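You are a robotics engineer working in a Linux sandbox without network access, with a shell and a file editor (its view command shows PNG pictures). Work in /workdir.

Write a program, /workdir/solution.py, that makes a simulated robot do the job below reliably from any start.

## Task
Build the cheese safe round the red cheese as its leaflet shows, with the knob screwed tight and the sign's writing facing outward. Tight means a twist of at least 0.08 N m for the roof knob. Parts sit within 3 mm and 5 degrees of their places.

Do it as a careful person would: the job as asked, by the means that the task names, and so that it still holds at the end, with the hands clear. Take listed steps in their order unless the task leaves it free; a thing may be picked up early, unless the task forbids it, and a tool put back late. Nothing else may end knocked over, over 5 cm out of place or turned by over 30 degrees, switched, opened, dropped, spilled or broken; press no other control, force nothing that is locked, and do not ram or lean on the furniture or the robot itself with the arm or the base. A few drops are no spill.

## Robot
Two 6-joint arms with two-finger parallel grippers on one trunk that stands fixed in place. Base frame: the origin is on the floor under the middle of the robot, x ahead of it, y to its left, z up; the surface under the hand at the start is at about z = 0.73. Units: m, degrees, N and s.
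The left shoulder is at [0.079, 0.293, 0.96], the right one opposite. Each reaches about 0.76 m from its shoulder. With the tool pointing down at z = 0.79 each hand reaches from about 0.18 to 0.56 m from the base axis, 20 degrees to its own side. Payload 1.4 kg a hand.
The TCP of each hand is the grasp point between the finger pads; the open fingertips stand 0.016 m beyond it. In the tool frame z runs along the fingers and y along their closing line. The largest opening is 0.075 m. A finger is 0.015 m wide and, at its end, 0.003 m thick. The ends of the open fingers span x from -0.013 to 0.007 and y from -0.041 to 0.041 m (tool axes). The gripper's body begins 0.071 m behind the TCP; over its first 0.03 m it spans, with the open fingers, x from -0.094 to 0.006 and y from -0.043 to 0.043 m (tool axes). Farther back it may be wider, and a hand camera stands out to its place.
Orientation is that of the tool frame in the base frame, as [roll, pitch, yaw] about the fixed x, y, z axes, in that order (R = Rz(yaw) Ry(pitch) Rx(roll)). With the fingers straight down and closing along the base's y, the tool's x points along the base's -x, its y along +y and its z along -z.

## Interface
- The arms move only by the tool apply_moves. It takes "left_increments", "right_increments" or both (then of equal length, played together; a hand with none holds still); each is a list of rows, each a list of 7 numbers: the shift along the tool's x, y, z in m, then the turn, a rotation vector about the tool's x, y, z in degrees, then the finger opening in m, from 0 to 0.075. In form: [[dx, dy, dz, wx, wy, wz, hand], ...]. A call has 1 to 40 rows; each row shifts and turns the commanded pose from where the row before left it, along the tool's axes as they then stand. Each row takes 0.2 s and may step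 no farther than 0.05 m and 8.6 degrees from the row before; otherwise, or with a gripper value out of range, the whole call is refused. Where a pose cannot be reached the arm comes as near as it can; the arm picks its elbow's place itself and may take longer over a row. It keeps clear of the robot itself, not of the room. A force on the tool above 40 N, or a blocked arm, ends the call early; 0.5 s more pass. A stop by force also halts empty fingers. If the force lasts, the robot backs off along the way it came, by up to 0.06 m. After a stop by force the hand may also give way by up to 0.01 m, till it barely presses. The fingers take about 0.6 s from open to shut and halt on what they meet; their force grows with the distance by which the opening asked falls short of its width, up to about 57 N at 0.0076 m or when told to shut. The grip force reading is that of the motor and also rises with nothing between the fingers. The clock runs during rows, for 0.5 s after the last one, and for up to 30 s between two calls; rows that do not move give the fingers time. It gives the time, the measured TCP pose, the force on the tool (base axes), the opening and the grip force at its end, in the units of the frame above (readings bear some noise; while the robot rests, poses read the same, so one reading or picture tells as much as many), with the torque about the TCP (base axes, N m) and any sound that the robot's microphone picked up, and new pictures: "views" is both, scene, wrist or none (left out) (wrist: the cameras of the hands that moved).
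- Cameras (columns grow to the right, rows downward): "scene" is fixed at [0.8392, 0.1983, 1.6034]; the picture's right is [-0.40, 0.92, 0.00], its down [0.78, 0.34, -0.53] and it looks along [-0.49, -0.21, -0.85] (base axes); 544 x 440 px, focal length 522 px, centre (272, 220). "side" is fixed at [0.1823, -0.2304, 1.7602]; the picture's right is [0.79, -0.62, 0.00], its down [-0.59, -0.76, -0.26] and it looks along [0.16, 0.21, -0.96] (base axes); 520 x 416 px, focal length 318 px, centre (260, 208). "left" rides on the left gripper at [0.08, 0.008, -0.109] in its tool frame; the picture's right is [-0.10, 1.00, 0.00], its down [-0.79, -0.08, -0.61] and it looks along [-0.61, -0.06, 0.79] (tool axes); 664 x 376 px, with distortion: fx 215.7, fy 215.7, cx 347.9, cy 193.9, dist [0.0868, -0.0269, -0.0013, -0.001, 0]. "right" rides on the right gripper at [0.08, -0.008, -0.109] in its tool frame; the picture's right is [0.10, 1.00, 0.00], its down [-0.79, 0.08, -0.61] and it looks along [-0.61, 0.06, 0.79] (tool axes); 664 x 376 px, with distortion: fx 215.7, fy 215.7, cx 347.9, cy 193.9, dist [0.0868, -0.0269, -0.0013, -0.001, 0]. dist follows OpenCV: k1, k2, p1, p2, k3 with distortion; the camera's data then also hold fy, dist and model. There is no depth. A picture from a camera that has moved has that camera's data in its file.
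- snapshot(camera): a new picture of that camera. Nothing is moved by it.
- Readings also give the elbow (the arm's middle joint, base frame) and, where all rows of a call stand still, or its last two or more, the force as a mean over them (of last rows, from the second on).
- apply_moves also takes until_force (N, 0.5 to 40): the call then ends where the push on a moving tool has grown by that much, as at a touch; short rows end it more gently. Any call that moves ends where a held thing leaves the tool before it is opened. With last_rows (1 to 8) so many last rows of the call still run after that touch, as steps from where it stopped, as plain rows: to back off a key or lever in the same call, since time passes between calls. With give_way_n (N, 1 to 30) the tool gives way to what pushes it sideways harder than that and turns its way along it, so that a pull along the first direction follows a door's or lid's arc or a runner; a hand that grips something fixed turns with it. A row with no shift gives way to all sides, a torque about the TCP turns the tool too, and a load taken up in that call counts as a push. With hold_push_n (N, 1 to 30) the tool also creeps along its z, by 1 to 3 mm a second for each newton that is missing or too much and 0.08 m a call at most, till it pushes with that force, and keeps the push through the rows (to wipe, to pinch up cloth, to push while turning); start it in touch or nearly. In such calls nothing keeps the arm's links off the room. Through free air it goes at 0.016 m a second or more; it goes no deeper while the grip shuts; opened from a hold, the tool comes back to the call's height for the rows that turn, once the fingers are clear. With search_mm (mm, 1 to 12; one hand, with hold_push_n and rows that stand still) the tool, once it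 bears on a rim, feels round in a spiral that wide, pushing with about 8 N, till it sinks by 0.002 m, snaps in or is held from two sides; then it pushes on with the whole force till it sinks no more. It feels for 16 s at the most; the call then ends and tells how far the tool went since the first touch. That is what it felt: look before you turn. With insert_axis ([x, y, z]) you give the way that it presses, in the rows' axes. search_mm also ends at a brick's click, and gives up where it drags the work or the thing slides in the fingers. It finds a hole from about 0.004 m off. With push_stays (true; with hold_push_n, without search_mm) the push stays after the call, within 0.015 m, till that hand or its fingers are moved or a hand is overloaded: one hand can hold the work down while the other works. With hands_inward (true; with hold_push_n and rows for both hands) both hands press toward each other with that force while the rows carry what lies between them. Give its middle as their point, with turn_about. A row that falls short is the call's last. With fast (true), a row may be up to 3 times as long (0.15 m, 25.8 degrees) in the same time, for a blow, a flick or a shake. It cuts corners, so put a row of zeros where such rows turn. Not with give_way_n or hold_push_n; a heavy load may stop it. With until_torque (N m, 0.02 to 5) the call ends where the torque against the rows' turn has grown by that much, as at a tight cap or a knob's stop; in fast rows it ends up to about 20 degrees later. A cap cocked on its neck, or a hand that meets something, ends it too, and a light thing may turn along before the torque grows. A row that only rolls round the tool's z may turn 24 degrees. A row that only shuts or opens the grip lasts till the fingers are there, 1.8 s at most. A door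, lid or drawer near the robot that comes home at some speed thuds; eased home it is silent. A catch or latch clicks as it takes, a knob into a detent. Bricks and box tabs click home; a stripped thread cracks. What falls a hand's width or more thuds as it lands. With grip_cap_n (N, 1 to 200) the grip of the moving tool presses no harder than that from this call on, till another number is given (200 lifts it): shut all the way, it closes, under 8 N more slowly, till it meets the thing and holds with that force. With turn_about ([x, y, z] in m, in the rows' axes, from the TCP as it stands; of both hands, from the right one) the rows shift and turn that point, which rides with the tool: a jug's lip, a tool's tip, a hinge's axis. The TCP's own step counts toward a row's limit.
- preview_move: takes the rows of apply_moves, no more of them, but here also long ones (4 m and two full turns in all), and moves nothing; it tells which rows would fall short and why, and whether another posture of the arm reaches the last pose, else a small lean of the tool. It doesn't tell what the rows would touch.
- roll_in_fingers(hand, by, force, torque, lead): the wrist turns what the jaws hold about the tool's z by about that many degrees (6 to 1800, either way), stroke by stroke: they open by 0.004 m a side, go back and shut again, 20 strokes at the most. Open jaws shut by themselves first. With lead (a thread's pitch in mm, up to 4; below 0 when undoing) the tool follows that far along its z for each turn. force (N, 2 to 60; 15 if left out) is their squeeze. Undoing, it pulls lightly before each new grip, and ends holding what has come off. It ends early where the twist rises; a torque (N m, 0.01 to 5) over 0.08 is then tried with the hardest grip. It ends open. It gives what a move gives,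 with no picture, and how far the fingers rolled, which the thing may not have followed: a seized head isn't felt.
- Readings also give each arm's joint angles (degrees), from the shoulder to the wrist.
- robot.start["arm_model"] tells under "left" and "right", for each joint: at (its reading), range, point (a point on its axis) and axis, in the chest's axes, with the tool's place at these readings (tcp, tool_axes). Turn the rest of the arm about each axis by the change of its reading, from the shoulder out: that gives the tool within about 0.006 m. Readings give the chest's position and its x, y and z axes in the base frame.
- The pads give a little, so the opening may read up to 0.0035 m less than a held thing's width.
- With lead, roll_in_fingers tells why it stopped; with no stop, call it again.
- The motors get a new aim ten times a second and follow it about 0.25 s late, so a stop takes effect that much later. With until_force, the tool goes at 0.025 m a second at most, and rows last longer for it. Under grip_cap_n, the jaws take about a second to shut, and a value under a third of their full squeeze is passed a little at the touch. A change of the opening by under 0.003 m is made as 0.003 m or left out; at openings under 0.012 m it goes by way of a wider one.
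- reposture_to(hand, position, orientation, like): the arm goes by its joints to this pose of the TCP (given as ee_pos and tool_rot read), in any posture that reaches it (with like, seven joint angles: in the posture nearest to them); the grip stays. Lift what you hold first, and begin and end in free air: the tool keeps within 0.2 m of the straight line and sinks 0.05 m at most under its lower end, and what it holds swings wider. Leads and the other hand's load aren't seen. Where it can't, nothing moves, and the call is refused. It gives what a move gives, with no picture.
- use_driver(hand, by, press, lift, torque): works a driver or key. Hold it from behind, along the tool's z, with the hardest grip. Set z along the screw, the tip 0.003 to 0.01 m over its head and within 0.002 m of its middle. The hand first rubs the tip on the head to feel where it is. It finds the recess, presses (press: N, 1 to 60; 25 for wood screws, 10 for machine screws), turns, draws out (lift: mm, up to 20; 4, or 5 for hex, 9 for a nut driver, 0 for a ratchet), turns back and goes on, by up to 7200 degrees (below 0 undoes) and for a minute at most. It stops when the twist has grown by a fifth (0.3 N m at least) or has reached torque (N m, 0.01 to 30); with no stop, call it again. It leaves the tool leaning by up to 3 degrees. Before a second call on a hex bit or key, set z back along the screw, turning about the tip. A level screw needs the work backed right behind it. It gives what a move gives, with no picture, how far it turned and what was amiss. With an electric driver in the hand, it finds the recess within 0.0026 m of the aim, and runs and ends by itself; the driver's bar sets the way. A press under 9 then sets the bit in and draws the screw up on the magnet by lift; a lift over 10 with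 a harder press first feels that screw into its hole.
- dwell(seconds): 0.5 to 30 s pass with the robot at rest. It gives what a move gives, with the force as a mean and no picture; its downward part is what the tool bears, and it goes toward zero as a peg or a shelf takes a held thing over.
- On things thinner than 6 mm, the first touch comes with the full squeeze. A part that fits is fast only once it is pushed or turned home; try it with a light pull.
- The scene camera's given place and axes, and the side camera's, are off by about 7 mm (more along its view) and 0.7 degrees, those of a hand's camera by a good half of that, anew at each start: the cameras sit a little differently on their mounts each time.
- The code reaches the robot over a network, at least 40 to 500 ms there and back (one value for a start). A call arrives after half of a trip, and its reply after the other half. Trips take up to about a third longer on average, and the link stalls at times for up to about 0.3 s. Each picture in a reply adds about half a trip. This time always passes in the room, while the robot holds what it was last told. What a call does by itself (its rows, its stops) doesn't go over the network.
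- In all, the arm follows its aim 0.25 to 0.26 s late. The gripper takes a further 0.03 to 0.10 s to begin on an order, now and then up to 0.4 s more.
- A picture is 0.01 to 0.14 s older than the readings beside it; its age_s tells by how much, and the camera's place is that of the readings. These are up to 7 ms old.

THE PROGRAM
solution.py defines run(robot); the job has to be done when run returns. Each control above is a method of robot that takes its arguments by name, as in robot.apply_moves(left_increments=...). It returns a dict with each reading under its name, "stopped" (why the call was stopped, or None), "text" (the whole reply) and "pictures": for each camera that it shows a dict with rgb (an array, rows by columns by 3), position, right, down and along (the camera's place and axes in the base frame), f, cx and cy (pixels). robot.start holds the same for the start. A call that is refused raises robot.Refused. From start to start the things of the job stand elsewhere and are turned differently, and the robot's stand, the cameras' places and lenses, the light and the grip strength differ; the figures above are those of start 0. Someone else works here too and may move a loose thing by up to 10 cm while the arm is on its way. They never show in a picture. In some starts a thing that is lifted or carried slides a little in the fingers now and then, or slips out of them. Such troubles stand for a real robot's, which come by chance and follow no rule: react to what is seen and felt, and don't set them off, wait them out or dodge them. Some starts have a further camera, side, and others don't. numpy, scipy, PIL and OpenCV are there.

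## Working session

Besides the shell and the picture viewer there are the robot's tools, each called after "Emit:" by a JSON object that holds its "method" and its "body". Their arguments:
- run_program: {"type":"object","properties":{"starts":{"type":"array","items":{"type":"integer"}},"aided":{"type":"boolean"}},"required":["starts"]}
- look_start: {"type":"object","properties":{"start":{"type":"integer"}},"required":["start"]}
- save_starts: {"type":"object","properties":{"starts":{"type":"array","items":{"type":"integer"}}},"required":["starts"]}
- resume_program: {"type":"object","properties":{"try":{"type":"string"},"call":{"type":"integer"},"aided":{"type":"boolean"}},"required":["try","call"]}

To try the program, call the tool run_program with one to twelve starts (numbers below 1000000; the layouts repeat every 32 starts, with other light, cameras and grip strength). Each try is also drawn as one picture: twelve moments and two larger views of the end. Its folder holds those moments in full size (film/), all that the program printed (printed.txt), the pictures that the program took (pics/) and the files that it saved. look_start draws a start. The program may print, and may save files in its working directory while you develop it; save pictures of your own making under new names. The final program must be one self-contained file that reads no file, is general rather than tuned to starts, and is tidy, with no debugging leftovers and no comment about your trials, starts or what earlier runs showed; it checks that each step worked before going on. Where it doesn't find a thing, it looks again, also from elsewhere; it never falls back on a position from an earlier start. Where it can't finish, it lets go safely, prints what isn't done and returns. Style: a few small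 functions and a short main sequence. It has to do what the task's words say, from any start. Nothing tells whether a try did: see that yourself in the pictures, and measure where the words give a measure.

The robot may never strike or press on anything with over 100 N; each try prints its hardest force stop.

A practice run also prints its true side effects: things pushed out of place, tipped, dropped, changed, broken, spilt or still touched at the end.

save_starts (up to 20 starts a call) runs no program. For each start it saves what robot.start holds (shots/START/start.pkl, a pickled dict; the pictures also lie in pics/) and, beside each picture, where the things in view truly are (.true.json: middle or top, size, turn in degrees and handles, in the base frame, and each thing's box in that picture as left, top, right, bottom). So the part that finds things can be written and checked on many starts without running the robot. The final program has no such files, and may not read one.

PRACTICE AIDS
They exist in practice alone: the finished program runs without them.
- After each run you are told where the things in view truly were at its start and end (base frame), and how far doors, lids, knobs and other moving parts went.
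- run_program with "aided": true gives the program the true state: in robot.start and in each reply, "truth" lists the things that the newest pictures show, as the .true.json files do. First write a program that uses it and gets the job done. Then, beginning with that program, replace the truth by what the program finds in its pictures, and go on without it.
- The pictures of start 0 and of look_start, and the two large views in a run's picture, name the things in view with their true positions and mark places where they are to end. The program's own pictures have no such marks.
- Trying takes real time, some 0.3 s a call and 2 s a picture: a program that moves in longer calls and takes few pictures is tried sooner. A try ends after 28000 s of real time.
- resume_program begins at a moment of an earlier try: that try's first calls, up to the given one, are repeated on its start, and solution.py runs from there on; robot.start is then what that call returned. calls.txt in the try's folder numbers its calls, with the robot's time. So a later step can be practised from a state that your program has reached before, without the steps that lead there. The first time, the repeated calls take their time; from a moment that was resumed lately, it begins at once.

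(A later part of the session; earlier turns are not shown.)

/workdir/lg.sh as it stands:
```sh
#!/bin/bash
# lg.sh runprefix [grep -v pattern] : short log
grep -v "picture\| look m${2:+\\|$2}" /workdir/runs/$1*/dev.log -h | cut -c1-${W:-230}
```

```bash
cd /workdir; W=330 ./lg.sh 014 "rows  tool" | tail -n +5
```

```text
[4]    fit 2 find_board m 0.46 n 855 s 1.3 [-4.95  1.31  2.65 -0.25 -0.65 -0.42] sd [0.13 0.16 0.15 0.06 0.08 0.04]
[4] right board True
[14] miss [ 0.23 -0.41  0.49 -0.15 -0.29 -0.06]
[18]    fit 8 refit:post m 0.33 n 178 s 1.7 [ 1.66 -0.12  1.08  0.13 -1.98 -0.31] sd [0.52 0.21 0.71 0.5  0.46 0.65]
[22]    fit 9 refit:post m 0.36 n 176 s 0.1 [ 0.03 -0.   -0.05 -0.01  0.08  0.02] sd [0.47 0.13 0.55 0.26 0.58 0.34]
[23]    fit 10 refit:post m 0.31 n 38 s 1.2 [ 0.53  0.03 -0.42 -0.01  0.78  0.08] sd [0.63 0.25 0.67 0.35 0.49 0.49]
[24] hop 0 [-2.95  0.44 -0.4   0.06  0.49 -0.24] offset [0. 0. 0. 0. 0. 0.]
[25] hop 1 [-2.57  0.42 -0.51  0.06  0.39 -0.13] offset [ 1.55 -0.06  0.   -0.03 -0.24  0.12]
[26] hop 2 [-1.9   1.23 -0.93  0.14  0.49  0.03] offset [ 2.9  -0.53  0.   -0.06 -0.44  0.19]
[27] hop 3 [-2.06 -0.04 -0.62 -0.02  0.1  -0.18] offset [ 4.03 -1.05  0.   -0.13 -0.68  0.17]
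[28] hop 4 [-1.4   0.8  -0.65  0.22  0.2  -0.  ] offset [ 4.95 -0.91  0.   -0.12 -0.73  0.26]
[29] hop 5 [-1.44  1.03 -1.05  0.14  0.31 -0.06] offset [ 5.72 -1.26  0.   -0.23 -0.84  0.27]
[30]    fit 11 refit:post m 0.37 n 159 s 0.8 [-0.52 -0.03  0.01 -0.08 -0.31  0.04] sd [0.43 0.14 0.55 0.27 0.64 0.33]
[31]    fit 12 refit:post m 0.30 n 37 s 0.8 [ 0.38  0.02 -0.28 -0.01  0.52  0.03] sd [0.59 0.25 0.62 0.35 0.55 0.49]
[32] hop 6 [-1.04  0.97  0.31 -0.13  0.   -0.  ] offset [ 6.45 -1.66  0.   -0.3  -0.99  0.3 ]
[33] hop 7 [-0.36  0.56  0.26  0.12  0.22  0.08] offset [ 6.82 -2.18  0.   -0.24 -0.99  0.3 ]
[34] hop 8 [-0.53 -0.24 -0.09  0.12  0.03 -0.02] offset [ 6.9  -2.34  0.   -0.29 -1.1   0.26]
[35] hop 9 [-0.73 -0.8  -0.05  0.04  0.03 -0.07] offset [ 7.18 -2.27  0.   -0.35 -1.11  0.27]
[36] hop 10 [-0.17  0.52 -0.5   0.13  0.14 -0.11] offset [ 7.39 -1.93  0.   -0.38 -1.13  0.3 ]
[37] hop 11 [ 0.7   0.6  -0.12 -0.11 -0.16 -0.09] offset [ 7.47 -2.24  0.   -0.44 -1.2   0.36]
[38]    fit 13 refit:post m 0.40 n 152 s 0.4 [-0.2  -0.04  0.14 -0.05 -0.15  0.02] sd [0.4  0.13 0.53 0.27 0.7  0.33]
[39]    fit 14 refit:post m 0.27 n 38 s 0.9 [ 0.47  0.02 -0.32 -0.    0.4   0.03] sd [0.6  0.25 0.62 0.35 0.59 0.49]
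[40] hop 12 [-0.87 -1.4   0.02 -0.03 -0.12  0.07] offset [ 7.38 -2.34  0.   -0.39 -1.12  0.4 ]
[41] hop 13 [ 0.02 -0.33 -0.24 -0.02 -0.02 -0.11] offset [ 7.28 -2.02  0.   -0.38 -1.06  0.37]
[42] hop 14 [ 1.36 -0.11 -0.3  -0.02 -0.01  0.1 ] offset [ 7.23 -1.94  0.   -0.37 -1.05  0.42]
[43] hop 15 [ 1.7  -0.25 -0.73 -0.18 -0.2   0.09] offset [ 6.59 -1.84  0.   -0.36 -1.04  0.38]
[44] hop 16 [ 1.49 -0.36 -0.56 -0.18 -0.3   0.2 ] offset [ 6.17 -1.93  0.   -0.27 -0.94  0.33]
[45] hop 17 [ 1.05 -1.33 -0.5  -0.09 -0.19 -0.03] offset [ 5.35 -1.35  0.   -0.18 -0.79  0.23]
[46]    fit 15 refit:post m 0.41 n 148 s 0.3 [-0.15 -0.02  0.09 -0.05  0.15  0.02] sd [0.42 0.14 0.54 0.27 0.69 0.33]
[47]    fit 16 refit:post m 0.30 n 36 s 0.9 [ 0.43  0.02 -0.26 -0.01  0.52  0.01] sd [0.6  0.25 0.64 0.35 0.56 0.49]
[48] hop 18 [ 0.56 -0.28 -0.7   0.05  0.   -0.18] offset [ 4.95 -0.55  0.   -0.13 -0.69  0.25]
[49] hop 19 [ 0.33 -0.21 -0.23  0.04 -0.19  0.11] offset [ 4.57 -0.74  0.   -0.16 -0.7   0.34]
[50] hop 20 [ 0.75 -0.12  0.14  0.04 -0.28  0.21] offset [ 4.44 -0.62  0.   -0.18 -0.6   0.28]
[51] hop 21 [ 0.65  0.35 -0.48 -0.03 -0.17  0.14] offset [ 3.82 -0.69  0.   -0.2  -0.46  0.18]
[52] hop 22 [ 0.96  0.85 -0.7  -0.03 -0.07  0.03] offset [ 3.48 -1.05  0.   -0.18 -0.38  0.11]
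[53] hop 23 [ 0.73  0.34 -0.63 -0.03 -0.06 -0.07] offset [ 2.98 -1.46  0.   -0.17 -0.34  0.09]
[54]    fit 17 refit:post m 0.40 n 150 s 0.6 [-0.35 -0.01  0.24 -0.03 -0.15 -0.02] sd [0.43 0.14 0.54 0.27 0.65 0.32]
[55]    fit 18 refit:post m 0.28 n 38 s 0.5 [ 0.25  0.01 -0.21 -0.    0.16  0.01] sd [0.58 0.25 0.61 0.35 0.56 0.49]
[56] hop 24 [ 1.07 -0.09 -0.25 -0.1  -0.02  0.11] offset [ 2.62 -1.73  0.   -0.15 -0.31  0.13]
[57] hop 25 [ 0.17 -0.8  -0.5  -0.02  0.09  0.08] offset [ 2.2  -1.51  0.   -0.1  -0.3   0.07]
[58] hop 26 [ 0.76 -0.74 -0.32 -0.1  -0.3  -0.08] offset [ 2.18 -1.27  0.   -0.09 -0.34  0.03]
[59] hop 27 [ 0.52 -0.16 -0.37 -0.01 -0.09 -0.01] offset [ 1.95 -1.    0.   -0.05 -0.19  0.07]
[60] hop 28 [ 0.94 -0.49 -0.62  0.07  0.02  0.05] offset [ 1.87 -1.14  0.   -0.04 -0.15  0.08]
[61] hop 29 [ 0.78  0.14 -0.53 -0.01 -0.27  0.09] offset [ 1.58 -0.9   0.   -0.07 -0.16  0.05]
[62]    fit 19 refit:post m 0.39 n 154 s 0.6 [-0.03  0.    0.44  0.04 -0.05 -0.11] sd [0.43 0.14 0.55 0.27 0.67 0.32]
[63]    fit 20 refit:post m 0.32 n 35 s 0.5 [ 0.29  0.01 -0.16 -0.    0.31  0.  ] sd [0.61 0.25 0.66 0.35 0.54 0.5 ]
[64] hop 30 [ 0.77 -1.27 -0.52 -0.01  0.13 -0.13] offset [ 0.94 -1.03  0.   -0.07 -0.02  0.01]
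[65]    !! apply_moves None ['the left tool went since the first touch: [-0.0002, -0.0001, -0.001]']
[65] left 5 rows {'hold_push_n': 8, 'search_mm': 4, 'insert_axis': [0.6149865948337164, -0.0007373300835889779, 0.7885372182206613]} tool [ 62.61  58.75 126.1 ] lag [0. 0. 0.] F [-2.1  0.6 10.9] w 23.0 t 224.6
[65] search [10.32 -3.89 -3.02 -0.37 -6.81  1.27] [([63.0, 61.0, 78.0], -178.0, 0)]
[66]    fit 21 refit:post m 0.45 n 136 s 2.2 [ 0.63  0.08 -0.5  -0.02  4.28  0.23] sd [1.   0.22 1.03 0.52 1.1  0.6 ]
[68] hop 31 [-1.05 -0.92 -3.05  0.01  0.44  0.03] offset [ 0.94 -1.03  0.   -0.07 -0.02  0.01]
[69]    !! apply_moves None ['the left tool went since the first touch: [-0.0003, -0.0001, 0.0]']
[69] left 5 rows {'hold_push_n': 8, 'search_mm': 4, 'insert_axis': [0.668194063015866, 0.001853902457795008, 0.7439847157005487]} tool [ 63.42  60.77 126.98] lag [0. 0. 0.] F [ 2.5  0.1 10.6] w 23.0 t 248.8
[69] search [-1.32 -1.32 -2.68 -0.05  0.17 -0.96] [([62.0, 61.0, 78.0], 179.0, 0)]
[70]    fit 22 refit:post m 0.46 n 132 s 1.1 [-1.6  -0.08  0.38 -0.08 -0.24 -0.12] sd [0.66 0.23 0.83 0.53 1.03 0.57]
[72] hop 32 [-5.47 -0.43 -2.15 -0.16  0.64  0.02] offset [ 0.94 -1.03  0.   -0.07 -0.02  0.01]
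[73]    !! apply_moves None ['the left tool went since the first touch: [-0.0007, -0.0003, 0.0001]']
[73] left 5 rows {'hold_push_n': 8, 'search_mm': 4, 'insert_axis': [0.6623555330334182, 0.004374137548232711, 0.7491768915154328]} tool [ 57.22  61.82 126.98] lag [0. 0. 0.] F [1.  2.1 9.7] w 23.0 t 273.0
[73] search [-6.57 -0.25 -1.88  0.04  0.47  0.58] [([60.0, 61.0, 78.0], -180.0, 2)]
[74]    fit 23 refit:post m 0.47 n 131 s 1.0 [-1.04 -0.06  0.17 -0.15 -1.43  0.14] sd [0.62 0.21 0.81 0.53 1.05 0.59]
[76] hop 33 [-11.05   1.06  -0.49  -0.05   1.4   -0.98] offset [ 0.94 -1.03  0.   -0.07 -0.02  0.01]
[77]    !! apply_moves None ['the left tool went since the first touch: [-0.0002, -0.0012, 0.0001]']
[77] left 5 rows {'hold_push_n': 8, 'search_mm': 4, 'insert_axis': [0.6332286216784564, 0.00636996097412886, 0.7739385868945876]} tool [ 52.33  61.82 128.37] lag [0. 0. 0.] F [-1.1  4.3  8.3] w 23.0 t 297.4
[77] search [-12.35   0.73   0.09   0.65   1.56  -0.54] [([56.0, 62.0, 79.0], 180.0, 4)]
[78]    fit 24 refit:post m 0.39 n 148 s 1.6 [-1.25 -0.14  0.21 -0.12 -2.55 -0.1 ] sd [0.76 0.21 0.78 0.52 0.86 0.62]
[80] hop 34 [-20.02   3.13  -0.73   1.26   2.78  -1.17] offset [ 0.94 -1.03  0.   -0.07 -0.02  0.01]
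[81]    !! apply_moves None ['the left tool went since the first touch: [-0.0006, -0.0009, 0.0002]']
[81] left 5 rows {'hold_push_n': 8, 'search_mm': 4, 'insert_axis': [0.5784797040807397, -0.015459262396518179, 0.8155502701690532]} tool [ 44.47  63.04 127.99] lag [0. 0. 0.] F [ 5.   0.4 10.9] w 23.0 t 321.5
[81] search [-21.77   3.77   0.41   1.85   3.23  -0.91] [([45.0, 64.0, 78.0], 179.0, 2)]
[82]    fit 25 refit:post m 0.32 n 153 s 0.9 [-0.89 -0.04 -0.77 -0.01 -0.78 -0.02] sd [0.56 0.2  0.74 0.51 0.71 0.64]
[84] hop 35 [-21.34   3.87   0.44   0.68   2.78  -0.38] offset [ 0.94 -1.03  0.   -0.07 -0.02  0.01]
[85]    !! apply_moves None ['the left tool went since the first touch: [-0.0002, -0.0004, 0.0001]']
[85] left 5 rows {'hold_push_n': 8, 'search_mm': 4, 'insert_axis': [0.5675585833256802, -0.005855183597443241, 0.823312195536048]} tool [ 42.49  65.15 127.64] lag [0. 0. 0.] F [ 4.2 -0.3 10.3] w 23.0 t 346.0
[85] search [-23.62   4.27   1.17   0.92   3.32   0.25] [([44.0, 65.0, 78.0], -180.0, 2)]
[86]    fit 26 refit:post m 0.32 n 148 s 0.9 [-0.98  0.01 -0.73 -0.07 -0.68  0.04] sd [0.6  0.2  0.77 0.51 0.8  0.65]
[87] real 491 s
[2]    fit 1 seat_camera m 0.59 n 275 s 1.5 [-0.66  0.21  1.93 -0.16 -0.23 -0.2 ] sd [0.36 0.27 0.11 0.14 0.14 0.09]
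[2]    fit 1 find_board m 0.46 n 836 s 2.3 [-4.83  2.48  3.39 -0.62 -2.71 -0.22] sd [0.18 0.09 0.17 0.04 0.07 0.04]
[2] left board True
[4]    fit 2 seat_camera m 0.55 n 291 s 1.5 [ 0.03 -1.15 -5.08  0.07 -0.15  0.05] sd [0.38 0.26 0.1  0.13 0.14 0.08]
[4]    fit 2 find_board m 0.44 n 762 s 1.1 [-3.64 -1.39  3.47  0.01  0.36 -0.5 ] sd [0.15 0.15 0.18 0.06 0.09 0.05]
[4] right board True
[14] miss [-0.11 -0.64  1.41 -0.16 -0.1  -0.12]
[18]    fit 8 refit:post m 0.39 n 155 s 1.1 [-0.49  0.46  0.27  0.25  0.28  0.05] sd [0.58 0.19 0.61 0.47 0.68 0.6 ]
[22]    fit 9 refit:post m 0.36 n 159 s 0.6 [-0.16  0.02 -0.13 -0.   -0.56  0.02] sd [0.43 0.14 0.48 0.27 0.39 0.33]
[23]    fit 10 refit:post m 0.43 n 34 s 0.9 [ 0.24  0.03 -0.54 -0.    0.35  0.06] sd [0.52 0.25 0.5  0.35 0.49 0.49]
[24] hop 0 [-0.94  0.95 -6.92 -0.01  0.11  0.17] offset [0. 0. 0. 0. 0. 0.]
[25] hop 1 [-1.21  0.16 -6.31  0.14  0.22 -0.  ] offset [0. 0. 0. 0. 0. 0.]
[26] hop 2 [-0.64  0.74 -6.32 -0.01  0.12  0.07] offset [0. 0. 0. 0. 0. 0.]
[27] hop 3 [-1.16  0.18 -5.82 -0.01  0.02 -0.03] offset [0. 0. 0. 0. 0. 0.]
[28] hop 4 [-0.98  1.05 -6.28  0.14  0.33  0.  ] offset [0. 0. 0. 0. 0. 0.]
[29] hop 5 [-1.19  0.56 -5.98  0.07  0.23  0.04] offset [0. 0. 0. 0. 0. 0.]
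[30]    fit 11 refit:post m 0.33 n 138 s 0.6 [ 0.12 -0.    0.3  -0.08 -0.16  0.12] sd [0.42 0.14 0.48 0.28 0.6  0.33]
[31]    fit 12 refit:post m 0.42 n 25 s 0.1 [ 0.07  0.   -0.01  0.01 -0.07  0.  ] sd [0.58 0.25 0.61 0.35 0.54 0.49]
[32] hop 6 [-0.44  0.63 -5.46  0.02  0.08  0.03] offset [0. 0. 0. 0. 0. 0.]
[33] hop 7 [-0.28  0.72 -6.8   0.1   0.09  0.08] offset [0. 0. 0. 0. 0. 0.]
[34] hop 8 [-0.22  1.57 -6.33  0.18  0.1   0.04] offset [0. 0. 0. 0. 0. 0.]
[35] hop 9 [-0.66  0.52 -6.88  0.12  0.01  0.08] offset [0. 0. 0. 0. 0. 0.]
[36] hop 10 [-1.05 -0.15 -6.61  0.11  0.11 -0.02] offset [0. 0. 0. 0. 0. 0.]
[37] hop 11 [-0.87  0.61 -6.13 -0.04  0.11  0.15] offset [0. 0. 0. 0. 0. 0.]
[38]    fit 13 refit:post m 0.33 n 138 s 0.3 [-0.04  0.    0.13 -0.04  0.03  0.07] sd [0.42 0.14 0.48 0.28 0.57 0.32]
[39]    fit 14 refit:post m 0.45 n 25 s 0.2 [ 0.15  0.01 -0.08  0.01 -0.05  0.01] sd [0.56 0.25 0.6  0.35 0.55 0.5 ]
[40] hop 12 [-1.68 -0.43 -0.35  0.04  0.05  0.08] offset [0. 0. 0. 0. 0. 0.]
[41] hop 13 [-0.62  0.64 -5.68  0.1   0.17 -0.06] offset [ 0.3  -0.16  0.   -0.02 -0.03 -0.04]
[42] hop 14 [-0.27  0.8  -5.32  0.18  0.18 -0.1 ] offset [ 0.3  -0.16  0.   -0.02 -0.03 -0.04]
[43] hop 15 [-0.37  0.74 -6.53  0.18  0.29  0.01] offset [ 0.3  -0.16  0.   -0.02 -0.03 -0.04]
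[44] hop 16 [-0.56  0.98 -5.98 -0.04  0.09  0.02] offset [ 0.3  -0.16  0.   -0.02 -0.03 -0.04]
[45] hop 17 [-0.67  0.96 -6.19  0.11  0.2  -0.05] offset [ 0.3  -0.16  0.   -0.02 -0.03 -0.04]
[46]    fit 15 refit:post m 0.32 n 143 s 0.2 [-0.08  0.02  0.09 -0.02 -0.    0.01] sd [0.42 0.14 0.48 0.27 0.57 0.32]
[47]    fit 16 refit:post m 0.41 n 25 s 0.2 [ 0.06 -0.    0.09  0.01 -0.18 -0.01] sd [0.58 0.25 0.62 0.35 0.55 0.5 ]
[48] hop 18 [-0.63 -0.26 -8.12  0.09  0.3   0.01] offset [ 0.3  -0.16  0.   -0.02 -0.03 -0.04]
[49] hop 19 [-0.26  0.97 -5.77  0.11  0.01  0.1 ] offset [ 0.3  -0.16  0.   -0.02 -0.03 -0.04]
[50] hop 20 [-0.98 -0.39 -1.33 -0.13  0.01 -0.09] offset [ 0.3  -0.16  0.   -0.02 -0.03 -0.04]
[51] hop 21 [-0.38  0.92 -6.32  0.26  0.13  0.01] offset [ 0.54 -0.1   0.    0.04 -0.03  0.01]
[52] hop 22 [-0.72 -0.15 -5.66  0.19  0.03 -0.05] offset [ 0.54 -0.1   0.    0.04 -0.03  0.01]
[53] hop 23 [-0.08  1.12 -6.86  0.1   0.23  0.09] offset [ 0.54 -0.1   0.    0.04 -0.03  0.01]
[54]    fit 17 refit:post m 0.32 n 142 s 0.2 [-0.11 -0.   -0.03 -0.01  0.18  0.03] sd [0.42 0.14 0.48 0.28 0.61 0.33]
[55]    fit 18 refit:post m 0.41 n 26 s 0.1 [ 0.01  0.   -0.02  0.01 -0.13 -0.  ] sd [0.59 0.25 0.63 0.35 0.55 0.5 ]
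[56] hop 24 [-0.5   0.36 -6.56  0.05  0.35 -0.01] offset [ 0.54 -0.1   0.    0.04 -0.03  0.01]
[57] hop 25 [-1.17 -0.66 -6.3   0.21  0.36  0.01] offset [ 0.54 -0.1   0.    0.04 -0.03  0.01]
[58] hop 26 [-0.54  0.4  -6.96  0.22  0.16  0.01] offset [ 0.54 -0.1   0.    0.04 -0.03  0.01]
[59] hop 27 [-0.9   0.45 -6.18  0.22  0.27  0.11] offset [ 0.54 -0.1   0.    0.04 -0.03  0.01]
[60] hop 28 [-0.69  0.58 -7.02  0.14  0.27  0.15] offset [ 0.54 -0.1   0.    0.04 -0.03  0.01]
[61] hop 29 [-0.68  0.93 -6.18  0.15 -0.03  0.14] offset [ 0.54 -0.1   0.    0.04 -0.03  0.01]
[62]    fit 19 refit:post m 0.31 n 143 s 0.2 [-0.02  0.    0.01  0.    0.16  0.02] sd [0.43 0.14 0.48 0.28 0.61 0.33]
[63]    fit 20 refit:post m 0.43 n 26 s 0.3 [-0.12 -0.    0.02  0.   -0.23 -0.01] sd [0.57 0.25 0.6  0.35 0.56 0.49]
[64] hop 30 [-0.69  0.28 -8.22  0.35  0.48  0.14] offset [ 0.54 -0.1   0.    0.04 -0.03  0.01]
[65]    !! apply_moves None ['the left tool went since the first touch: [0.0003, -0.0004, -0.0004]']
[65] left 5 rows {'hold_push_n': 8, 'search_mm': 4, 'insert_axis': [0.6026152136506625, -0.0071736493596577505, 0.797999651022249]} tool [ 62.87  62.4  110.42] lag [0. 0. 0.] F [-8.6  4.3 10.5] w 23.2 t 233.4
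[65] search [  3.91   0.35 -16.96  -0.03  -1.72   0.01] [([63.0, 62.0, 78.0], 180.0, 0)]
[66]    fit 21 refit:post m 0.32 n 143 s 0.8 [ 0.2   0.01 -0.13  0.03  1.47  0.09] sd [0.62 0.2  0.74 0.5  0.74 0.6 ]
[68] hop 31 [ -2.26   2.53 -15.37  -0.24   0.91  -0.17] offset [ 0.54 -0.1   0.    0.04 -0.03  0.01]
[69]    !! apply_moves None ['the left tool went since the first touch: [-0.0006, -0.0003, -0.0001]']
[69] left 5 rows {'hold_push_n': 8, 'search_mm': 4, 'insert_axis': [0.6168548013457731, 0.003642275822809325, 0.7870685407786909]} tool [ 61.05  65.78 111.52] lag [0. 0. 0.] F [-2.3 -0.4 10.8] w 23.2 t 257.5
[69] search [ -1.13   3.1  -15.93  -0.42   0.11   0.13] [([60.0, 65.0, 78.0], -180.0, 1)]
[70]    fit 22 refit:post m 0.33 n 135 s 0.6 [-0.51  0.02 -0.2  -0.03  0.87  0.  ] sd [0.64 0.2  0.71 0.5  0.79 0.59]
[72] hop 32 [ -9.6    5.96 -14.58   0.23   2.08  -0.01] offset [ 0.54 -0.1   0.    0.04 -0.03  0.01]
[73]    !! apply_moves None ['the left tool went since the first touch: [-0.0006, -0.0004, -0.0001]']
[73] left 5 rows {'hold_push_n': 8, 'search_mm': 4, 'insert_axis': [0.6128262433928655, -0.004327019616384872, 0.7902058417338029]} tool [ 55.28  68.1  112.06] lag [0. 0. 0.] F [-1.6 -0.7 10.4] w 23.2 t 281.6
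[73] search [ -8.56   6.95 -14.89   0.5    1.29  -0.02] [([55.0, 68.0, 78.0], -180.0, 1)]
[74]    fit 23 refit:post m 0.31 n 139 s 0.1 [-0.03 -0.07 -0.02 -0.    0.09  0.01] sd [0.64 0.19 0.71 0.5  0.79 0.56]
[76] hop 33 [-14.38   8.89 -15.02   0.65   2.72   0.28] offset [ 0.54 -0.1   0.    0.04 -0.03  0.01]
[77]    !! apply_moves None ['the left tool went since the first touch: [-0.0005, -0.0007, -0.0001]']
[77] left 5 rows {'hold_push_n': 8, 'search_mm': 4, 'insert_axis': [0.6053222145868563, -0.011672855523411985, 0.7958949434263254]} tool [ 51.28  69.22 112.09] lag [0. 0. 0.] F [-0.2 -1.9 10.3] w 23.2 t 305.7
[77] search [-13.76   8.92 -14.79   1.07   2.05   0.1 ] [([51.0, 71.0, 78.0], -179.0, 2)]
[78]    fit 24 refit:post m 0.32 n 133 s 0.3 [-0.24  0.04  0.23  0.08  0.1  -0.15] sd [0.64 0.2  0.71 0.52 0.82 0.61]
[80] hop 34 [-20.57  10.08 -14.85   1.61   4.02   0.47] offset [ 0.54 -0.1   0.    0.04 -0.03  0.01]
[81]    !! apply_moves None ['the left tool went since the first touch: [-0.0003, -0.0004, -0.0001]']
[81] left 5 rows {'hold_push_n': 8, 'search_mm': 4, 'insert_axis': [0.5884382053059634, -0.031384264792904855, 0.8079328601187759]} tool [ 46.33  68.54 111.94] lag [0. 0. 0.] F [-5.3  3.7 10.7] w 23.2 t 329.9
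[81] search [-20.47   9.45 -14.86   1.79   3.34  -0.32] [([47.0, 72.0, 78.0], -180.0, 3)]
[82]    fit 25 refit:post m 0.32 n 136 s 0.5 [ 0.27 -0.05  0.16  0.03 -0.84 -0.09] sd [0.61 0.19 0.71 0.52 0.8  0.61]
[84] hop 35 [-23.36  12.23 -14.25   1.89   4.04   0.61] offset [ 0.54 -0.1   0.    0.04 -0.03  0.01]
[85]    !! apply_moves None ['the left tool went since the first touch: [-0.0005, 0.0, -0.0001]']
[85] left 5 rows {'hold_push_n': 8, 'search_mm': 4, 'insert_axis': [0.5761797143886356, -0.03762027179083175, 0.8164567666921588]} tool [ 44.12  71.59 112.38] lag [0. 0. 0.] F [-2.3  1.7 10. ] w 23.2 t 354.1
[85] search [-22.7   12.36 -14.71   1.74   3.26   0.35] [([43.0, 73.0, 79.0], -179.0, 3)]
[86]    fit 26 refit:post m 0.31 n 144 s 0.4 [ 0.07 -0.04  0.04  0.02 -0.8  -0.07] sd [0.57 0.19 0.69 0.52 0.71 0.62]
[87] real 454 s
```

```bash
cd /workdir; ls; ls src; wc -l src/*; cat src/a_geom.py src/b_kit.py
```

```text
G.json
H.json
X.pkl
__pycache__
ba.py
ba_frames.pkl
ba_poses.pkl
baf.py
build.sh
e1.py
e2.py
e3.py
e4.py
e5.py
geo.py
kin.py
lg.sh
lib.py
mont.py
pics
plot.py
pv.py
reach.py
runs
shots
solution.py
src
start0
t1.py
t2.py
t3.py
t4.py
t5.py
t6.py
t7.py
t8.py
v
vis.py
a_geom.py
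b_kit.py
c_vision.py
d_arm.py
dev.py
e_bench.py
  153 src/a_geom.py
   53 src/b_kit.py
  163 src/c_vision.py
  198 src/d_arm.py
   65 src/dev.py
  115 src/e_bench.py
  747 total
"""Builds the cheese safe: dish, cheese, posts, screens, roof, knob and sign, in the leaflet's order.

Lengths are in mm. The board frame has its origin on the table under the middle of the base's ring,
x away from the robot and z up. The hand cameras are located by fitting the edges of a model of the
kit to their pictures, and every fit also refines a model of that arm's errors.
"""
from functools import lru_cache

import cv2
import numpy as np
from numpy.linalg import inv, norm
from scipy.ndimage import gaussian_filter1d
from scipy.spatial.transform import Rotation


class Failed(Exception):
    """A step could not be done."""


# ---------------------------------------------------------------- poses

def pose(turn=np.eye(3), place=(0, 0, 0)):
    T = np.eye(4)
    T[:3, :3], T[:3, 3] = turn, place
    return T


def twist(x):
    return pose(cv2.Rodrigues(np.array(x[3:], float))[0], x[:3])


def untwist(T):
    return np.r_[T[:3, 3], Rotation.from_matrix(T[:3, :3]).as_rotvec()]


def at(x=0, y=0, z=0, yaw=0):
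    return twist([x, y, z, 0, 0, np.radians(yaw)])


def aim(place, heading=0, lean=0):
    """Tool pose with the fingers leaning from straight down toward the heading."""
    return at(*place, heading) @ twist([0, 0, 0, 0, np.radians(180 - lean), 0])


def gap(A, B):
    """Shift and turn, in the common axes, that take pose A to pose B."""
    return np.r_[B[:3, 3] - A[:3, 3], Rotation.from_matrix(B[:3, :3] @ A[:3, :3].T).as_rotvec()]


def nudged(T, step):
    return pose(twist(step)[:3, :3] @ T[:3, :3], T[:3, 3] + step[:3])


def raised(T, height):
    return at(z=height) @ T


def apply(T, points):
    return np.asarray(points) @ T[:3, :3].T + T[:3, 3]


def unit(v):
    return v / np.maximum(norm(v, axis=-1, keepdims=True), 1e-12)


def slope(f, x, steps):
    """Jacobian of f at x by forward differences."""
    here = f(x)
    return np.stack([(f(x + d) - here) / d.sum() for d in np.diag(steps)], -1)


def spread(shift, turn):
    """Six standard deviations from those of the shift (mm) and the turn (degrees)."""
    return np.r_[np.ones(3) * shift, np.ones(3) * np.radians(turn)]


# ---------------------------------------------------------------- shapes

class Solid:
    """Convex solid between two polygons. edges: 'all', 'top' or 'none' of them show in pictures."""

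    def __init__(self, low, high, colour, edges='all'):
        low, high = np.array(low, float), np.array(high, float)
        n = len(low)
        k = np.arange(n)
        after = (k + 1) % n
        self.corners, self.colour = np.vstack([low, high]), np.array(colour, float)
        self.middle = self.corners.mean(0)
        self.radius = norm(self.corners - self.middle, axis=1).max()
        normals = np.vstack([np.cross(high[after] - low, high - low[after]),
                             np.cross(low, low[after]).sum(0), np.cross(high, high[after]).sum(0)])
        faces = np.vstack([(low + high + low[after] + high[after]) / 4, low.mean(0), high.mean(0)])
        self.normals = unit(normals * np.sign(((faces - self.middle) * normals).sum(1))[:, None])
        self.offsets = (self.normals * faces).sum(1)
        table = np.r_[np.c_[k + n, after + n, k, 0 * k + n + 1], np.c_[k, after, k, 0 * k + n],
                      np.c_[after, after + n, k, after]]
        self.edges = table[:{'all': None, 'top': n, 'none': 0}[edges]]
        self.outline = np.vstack([np.linspace(a, b, int(norm(b - a) / 6) + 2) for a, b in self.corners[table[::1 + n // 8, :2]]])


def box(x0, x1, y0, y1, z0, z1, colour, edges='all'):
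    outline = [(x0, y0), (x1, y0), (x1, y1), (x0, y1)]
    return Solid([(*p, z0) for p in outline], [(*p, z1) for p in outline], colour, edges)


def block(x, y, half_x, half_y, z0, z1, colour, edges='all'):
    return box(x - half_x, x + half_x, y - half_y, y + half_y, z0, z1, colour, edges)


def drum(r0, r1, z0, z1, colour, x=0, y=0, edges='all'):
    n = 32 if r0 > 8 else 16
    a = np.arange(n) * 2 * np.pi / n
    ring = np.c_[np.cos(a), np.sin(a), 0 * a] * (1 + (np.pi / n) ** 2 / 3)
    return Solid(ring * r0 + [x, y, z0], ring * r1 + [x, y, z1], colour, edges)


def cast(scene, eye, rays):
    """First hits of rays on a list of (solids, pose): distance, index in the list, normal, colour."""
    count = len(rays)
    depth, which = np.full(count, np.inf), np.full(count, -1)
    normal, colour = np.zeros((count, 3)), np.tile(UNKNOWN, (count, 1))
    for index, (solids, T) in enumerate(scene):
        start, ways = apply(inv(T), eye), rays @ T[:3, :3]
        for solid in solids:
            to = solid.middle - start
            along = ways @ to
            i = np.flatnonzero((to @ to - along ** 2 < solid.radius ** 2) & (along - solid.radius < depth))
            if not len(i):
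                continue
            rate = ways[i] @ solid.normals.T + 1e-12
            cut = (solid.offsets - solid.normals @ start) / rate
            entries = np.where(rate < 0, cut, -np.inf)
            entry = entries.max(1)
            hit = (entry > 30) & (entry < np.minimum(depth[i], np.where(rate > 0, cut, np.inf).min(1)))
            i = i[hit]
            depth[i], which[i], colour[i] = entry[hit], index, solid.colour
            normal[i] = solid.normals[entries[hit].argmax(1)] @ T[:3, :3].T
    return depth, which, normal, colour * (.72 + .28 * np.clip(normal[:, 2:], -.5, 1)) ** 1.3


def clearance(ours, theirs):
    """Least distance, up to 25, between two lists of (solids, pose); below 0 where they cut each other."""
    least = 25
    for scene, other in ((ours, theirs), (theirs, ours)):
        points = np.vstack([apply(T, solid.outline) for solids, T in other for solid in solids])
        low, high = points.min(0), points.max(0)
        for solids, T in scene:
            for solid in solids:
                middle, reach = apply(T, solid.middle), solid.radius + max(least, 0)
                if norm(middle - np.clip(middle, low, high)) < reach:
                    near = points[((points - middle) ** 2).sum(1) < reach ** 2] - T[:3, 3]
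                    least = (near @ (T[:3, :3] @ solid.normals.T) - solid.offsets).max(1).min(initial=least)
    return least

# ---------------------------------------------------------------- the kit

GREEN, WALNUT, PINE, LIME = (92, 130, 92), (128, 85, 65), (200, 150, 90), (215, 210, 195)
CHINA, WAX, SLATE, STEEL = (215, 213, 208), (170, 35, 32), (60, 60, 64), (170, 170, 170)
TABLE, HOLE, MESH, UNKNOWN = (200, 168, 120), (30, 20, 15), (120, 105, 85), (170., 155., 135.)

BOARD_TOP, BASE_TOP, POST_LENGTH, TENON, PITCH = 10, 34, 95, 15, 62
POST_TOP = BASE_TOP + POST_LENGTH
CORNERS = [(1, -1), (1, 1), (-1, -1), (-1, 1)]

BENCH = [box(-240, 500, -550, 700, -20, 0, TABLE, 'none'), box(-207.4, 116.8, -317.2, 341.7, 0, 10, GREEN),
         block(70.1, 220, 18, 105, 10, 27.8, PINE), block(-101, 252, 86, 65, 10, 30, PINE),
         block(-175, 117, 10, 32, 10, 22, PINE)]
BASE = [box(-101, 80, -80, 80, 10, 34, WALNUT), drum(43.5, 43.5, 34, 39, WALNUT),
        block(-89, 0, 3.2, 27, 33, 34.05, HOLE, 'top'),
        *[block(PITCH * a, PITCH * b, 7.5, 7.5, 33, 34.05, HOLE, 'top') for a, b in CORNERS]]
DISH = [drum(38, 38, 0, 20, CHINA)]
CHEESE = [drum(25, 28, -21, -17, WAX), drum(28, 28, -17, 17, WAX), drum(28, 25, 17, 21, WAX)]
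POST = [box(-12, 6, -12, 6, 0, 95, PINE), box(6, 12, -12, -4.2, 0, 95, PINE), box(-12, -4.2, 6, 12, 0, 95, PINE),
        box(4.2, 12, 4.2, 12, 0, 95, PINE), drum(4, 4, 95, 101.5, PINE, -1, -1), block(0, 0, 7, 7, -15, 0, PINE)]
SCREEN = [block(0, 0, 3.5, 55, 80.5, 94, LIME), block(0, 0, 3.5, 55, 0, 13.5, LIME),
          block(0, -48.2, 3.5, 6.8, 13.5, 80.5, LIME), block(0, 48.2, 3.5, 6.8, 13.5, 80.5, LIME),
          block(0, 0, .4, 42, 13, 81, MESH, 'none')]
ROOF = [block(0, 0, 80, 80, 0, 12, WALNUT), drum(2.5, 2.5, 12, 24.5, STEEL),
        *[drum(5, 5, 11, 12.05, HOLE, 63 * a, 63 * b, 'top') for a, b in CORNERS]]
KNOB = [drum(9, 9, 0, 14, PINE), drum(16, 16, 14, 26, PINE), drum(16, 12, 26, 30, PINE)]
SIGN = [block(0, 0, 2.5, 26, 0, 46, SLATE)]

# Sections of a finger in the tool frame: z, back x, front x, inner y, outer y.
FINGER = [(16, -4.2, 5.2, 0, 2.6), (9, -12.1, 5.6, 0, 4), (-9.4, -27.6, 5.1, .5, 7.3),
          (-51.9, -65.4, 6, 3.3, 23.9), (-63, -70, 7.5, 1.8, 23.7)]
PALM = [box(-94, 8, -50, 50, -101, -60, SLATE, 'none'), drum(32, 32, -230, -101, SLATE, -44, 0, 'none'),
        box(77, 100, -19, 19, -131, -108, SLATE, 'none'), box(-20, 80, -12, 12, -128, -116, SLATE, 'none')]


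@lru_cache(None)
def hand_shape(opening):
    solids = list(PALM)
    for side in (-1, 1):
        cuts = [[(x, side * (opening / 2 + y), z) for x, y in ((back, inner), (front, inner), (front, outer), (back, outer))]
                for z, back, front, inner, outer in FINGER]
        solids += [Solid(a, b, SLATE) for a, b in zip(cuts, cuts[1:])]
    return solids


class Part:
    """A thing on the bench. While held, pose follows the hand by grip; a landmark helps to locate the cameras."""

    def __init__(self, name, solids, place=None, landmark=True):
        self.name, self.solids, self.pose, self.landmark = name, solids, place, landmark
        self.grip = None
```

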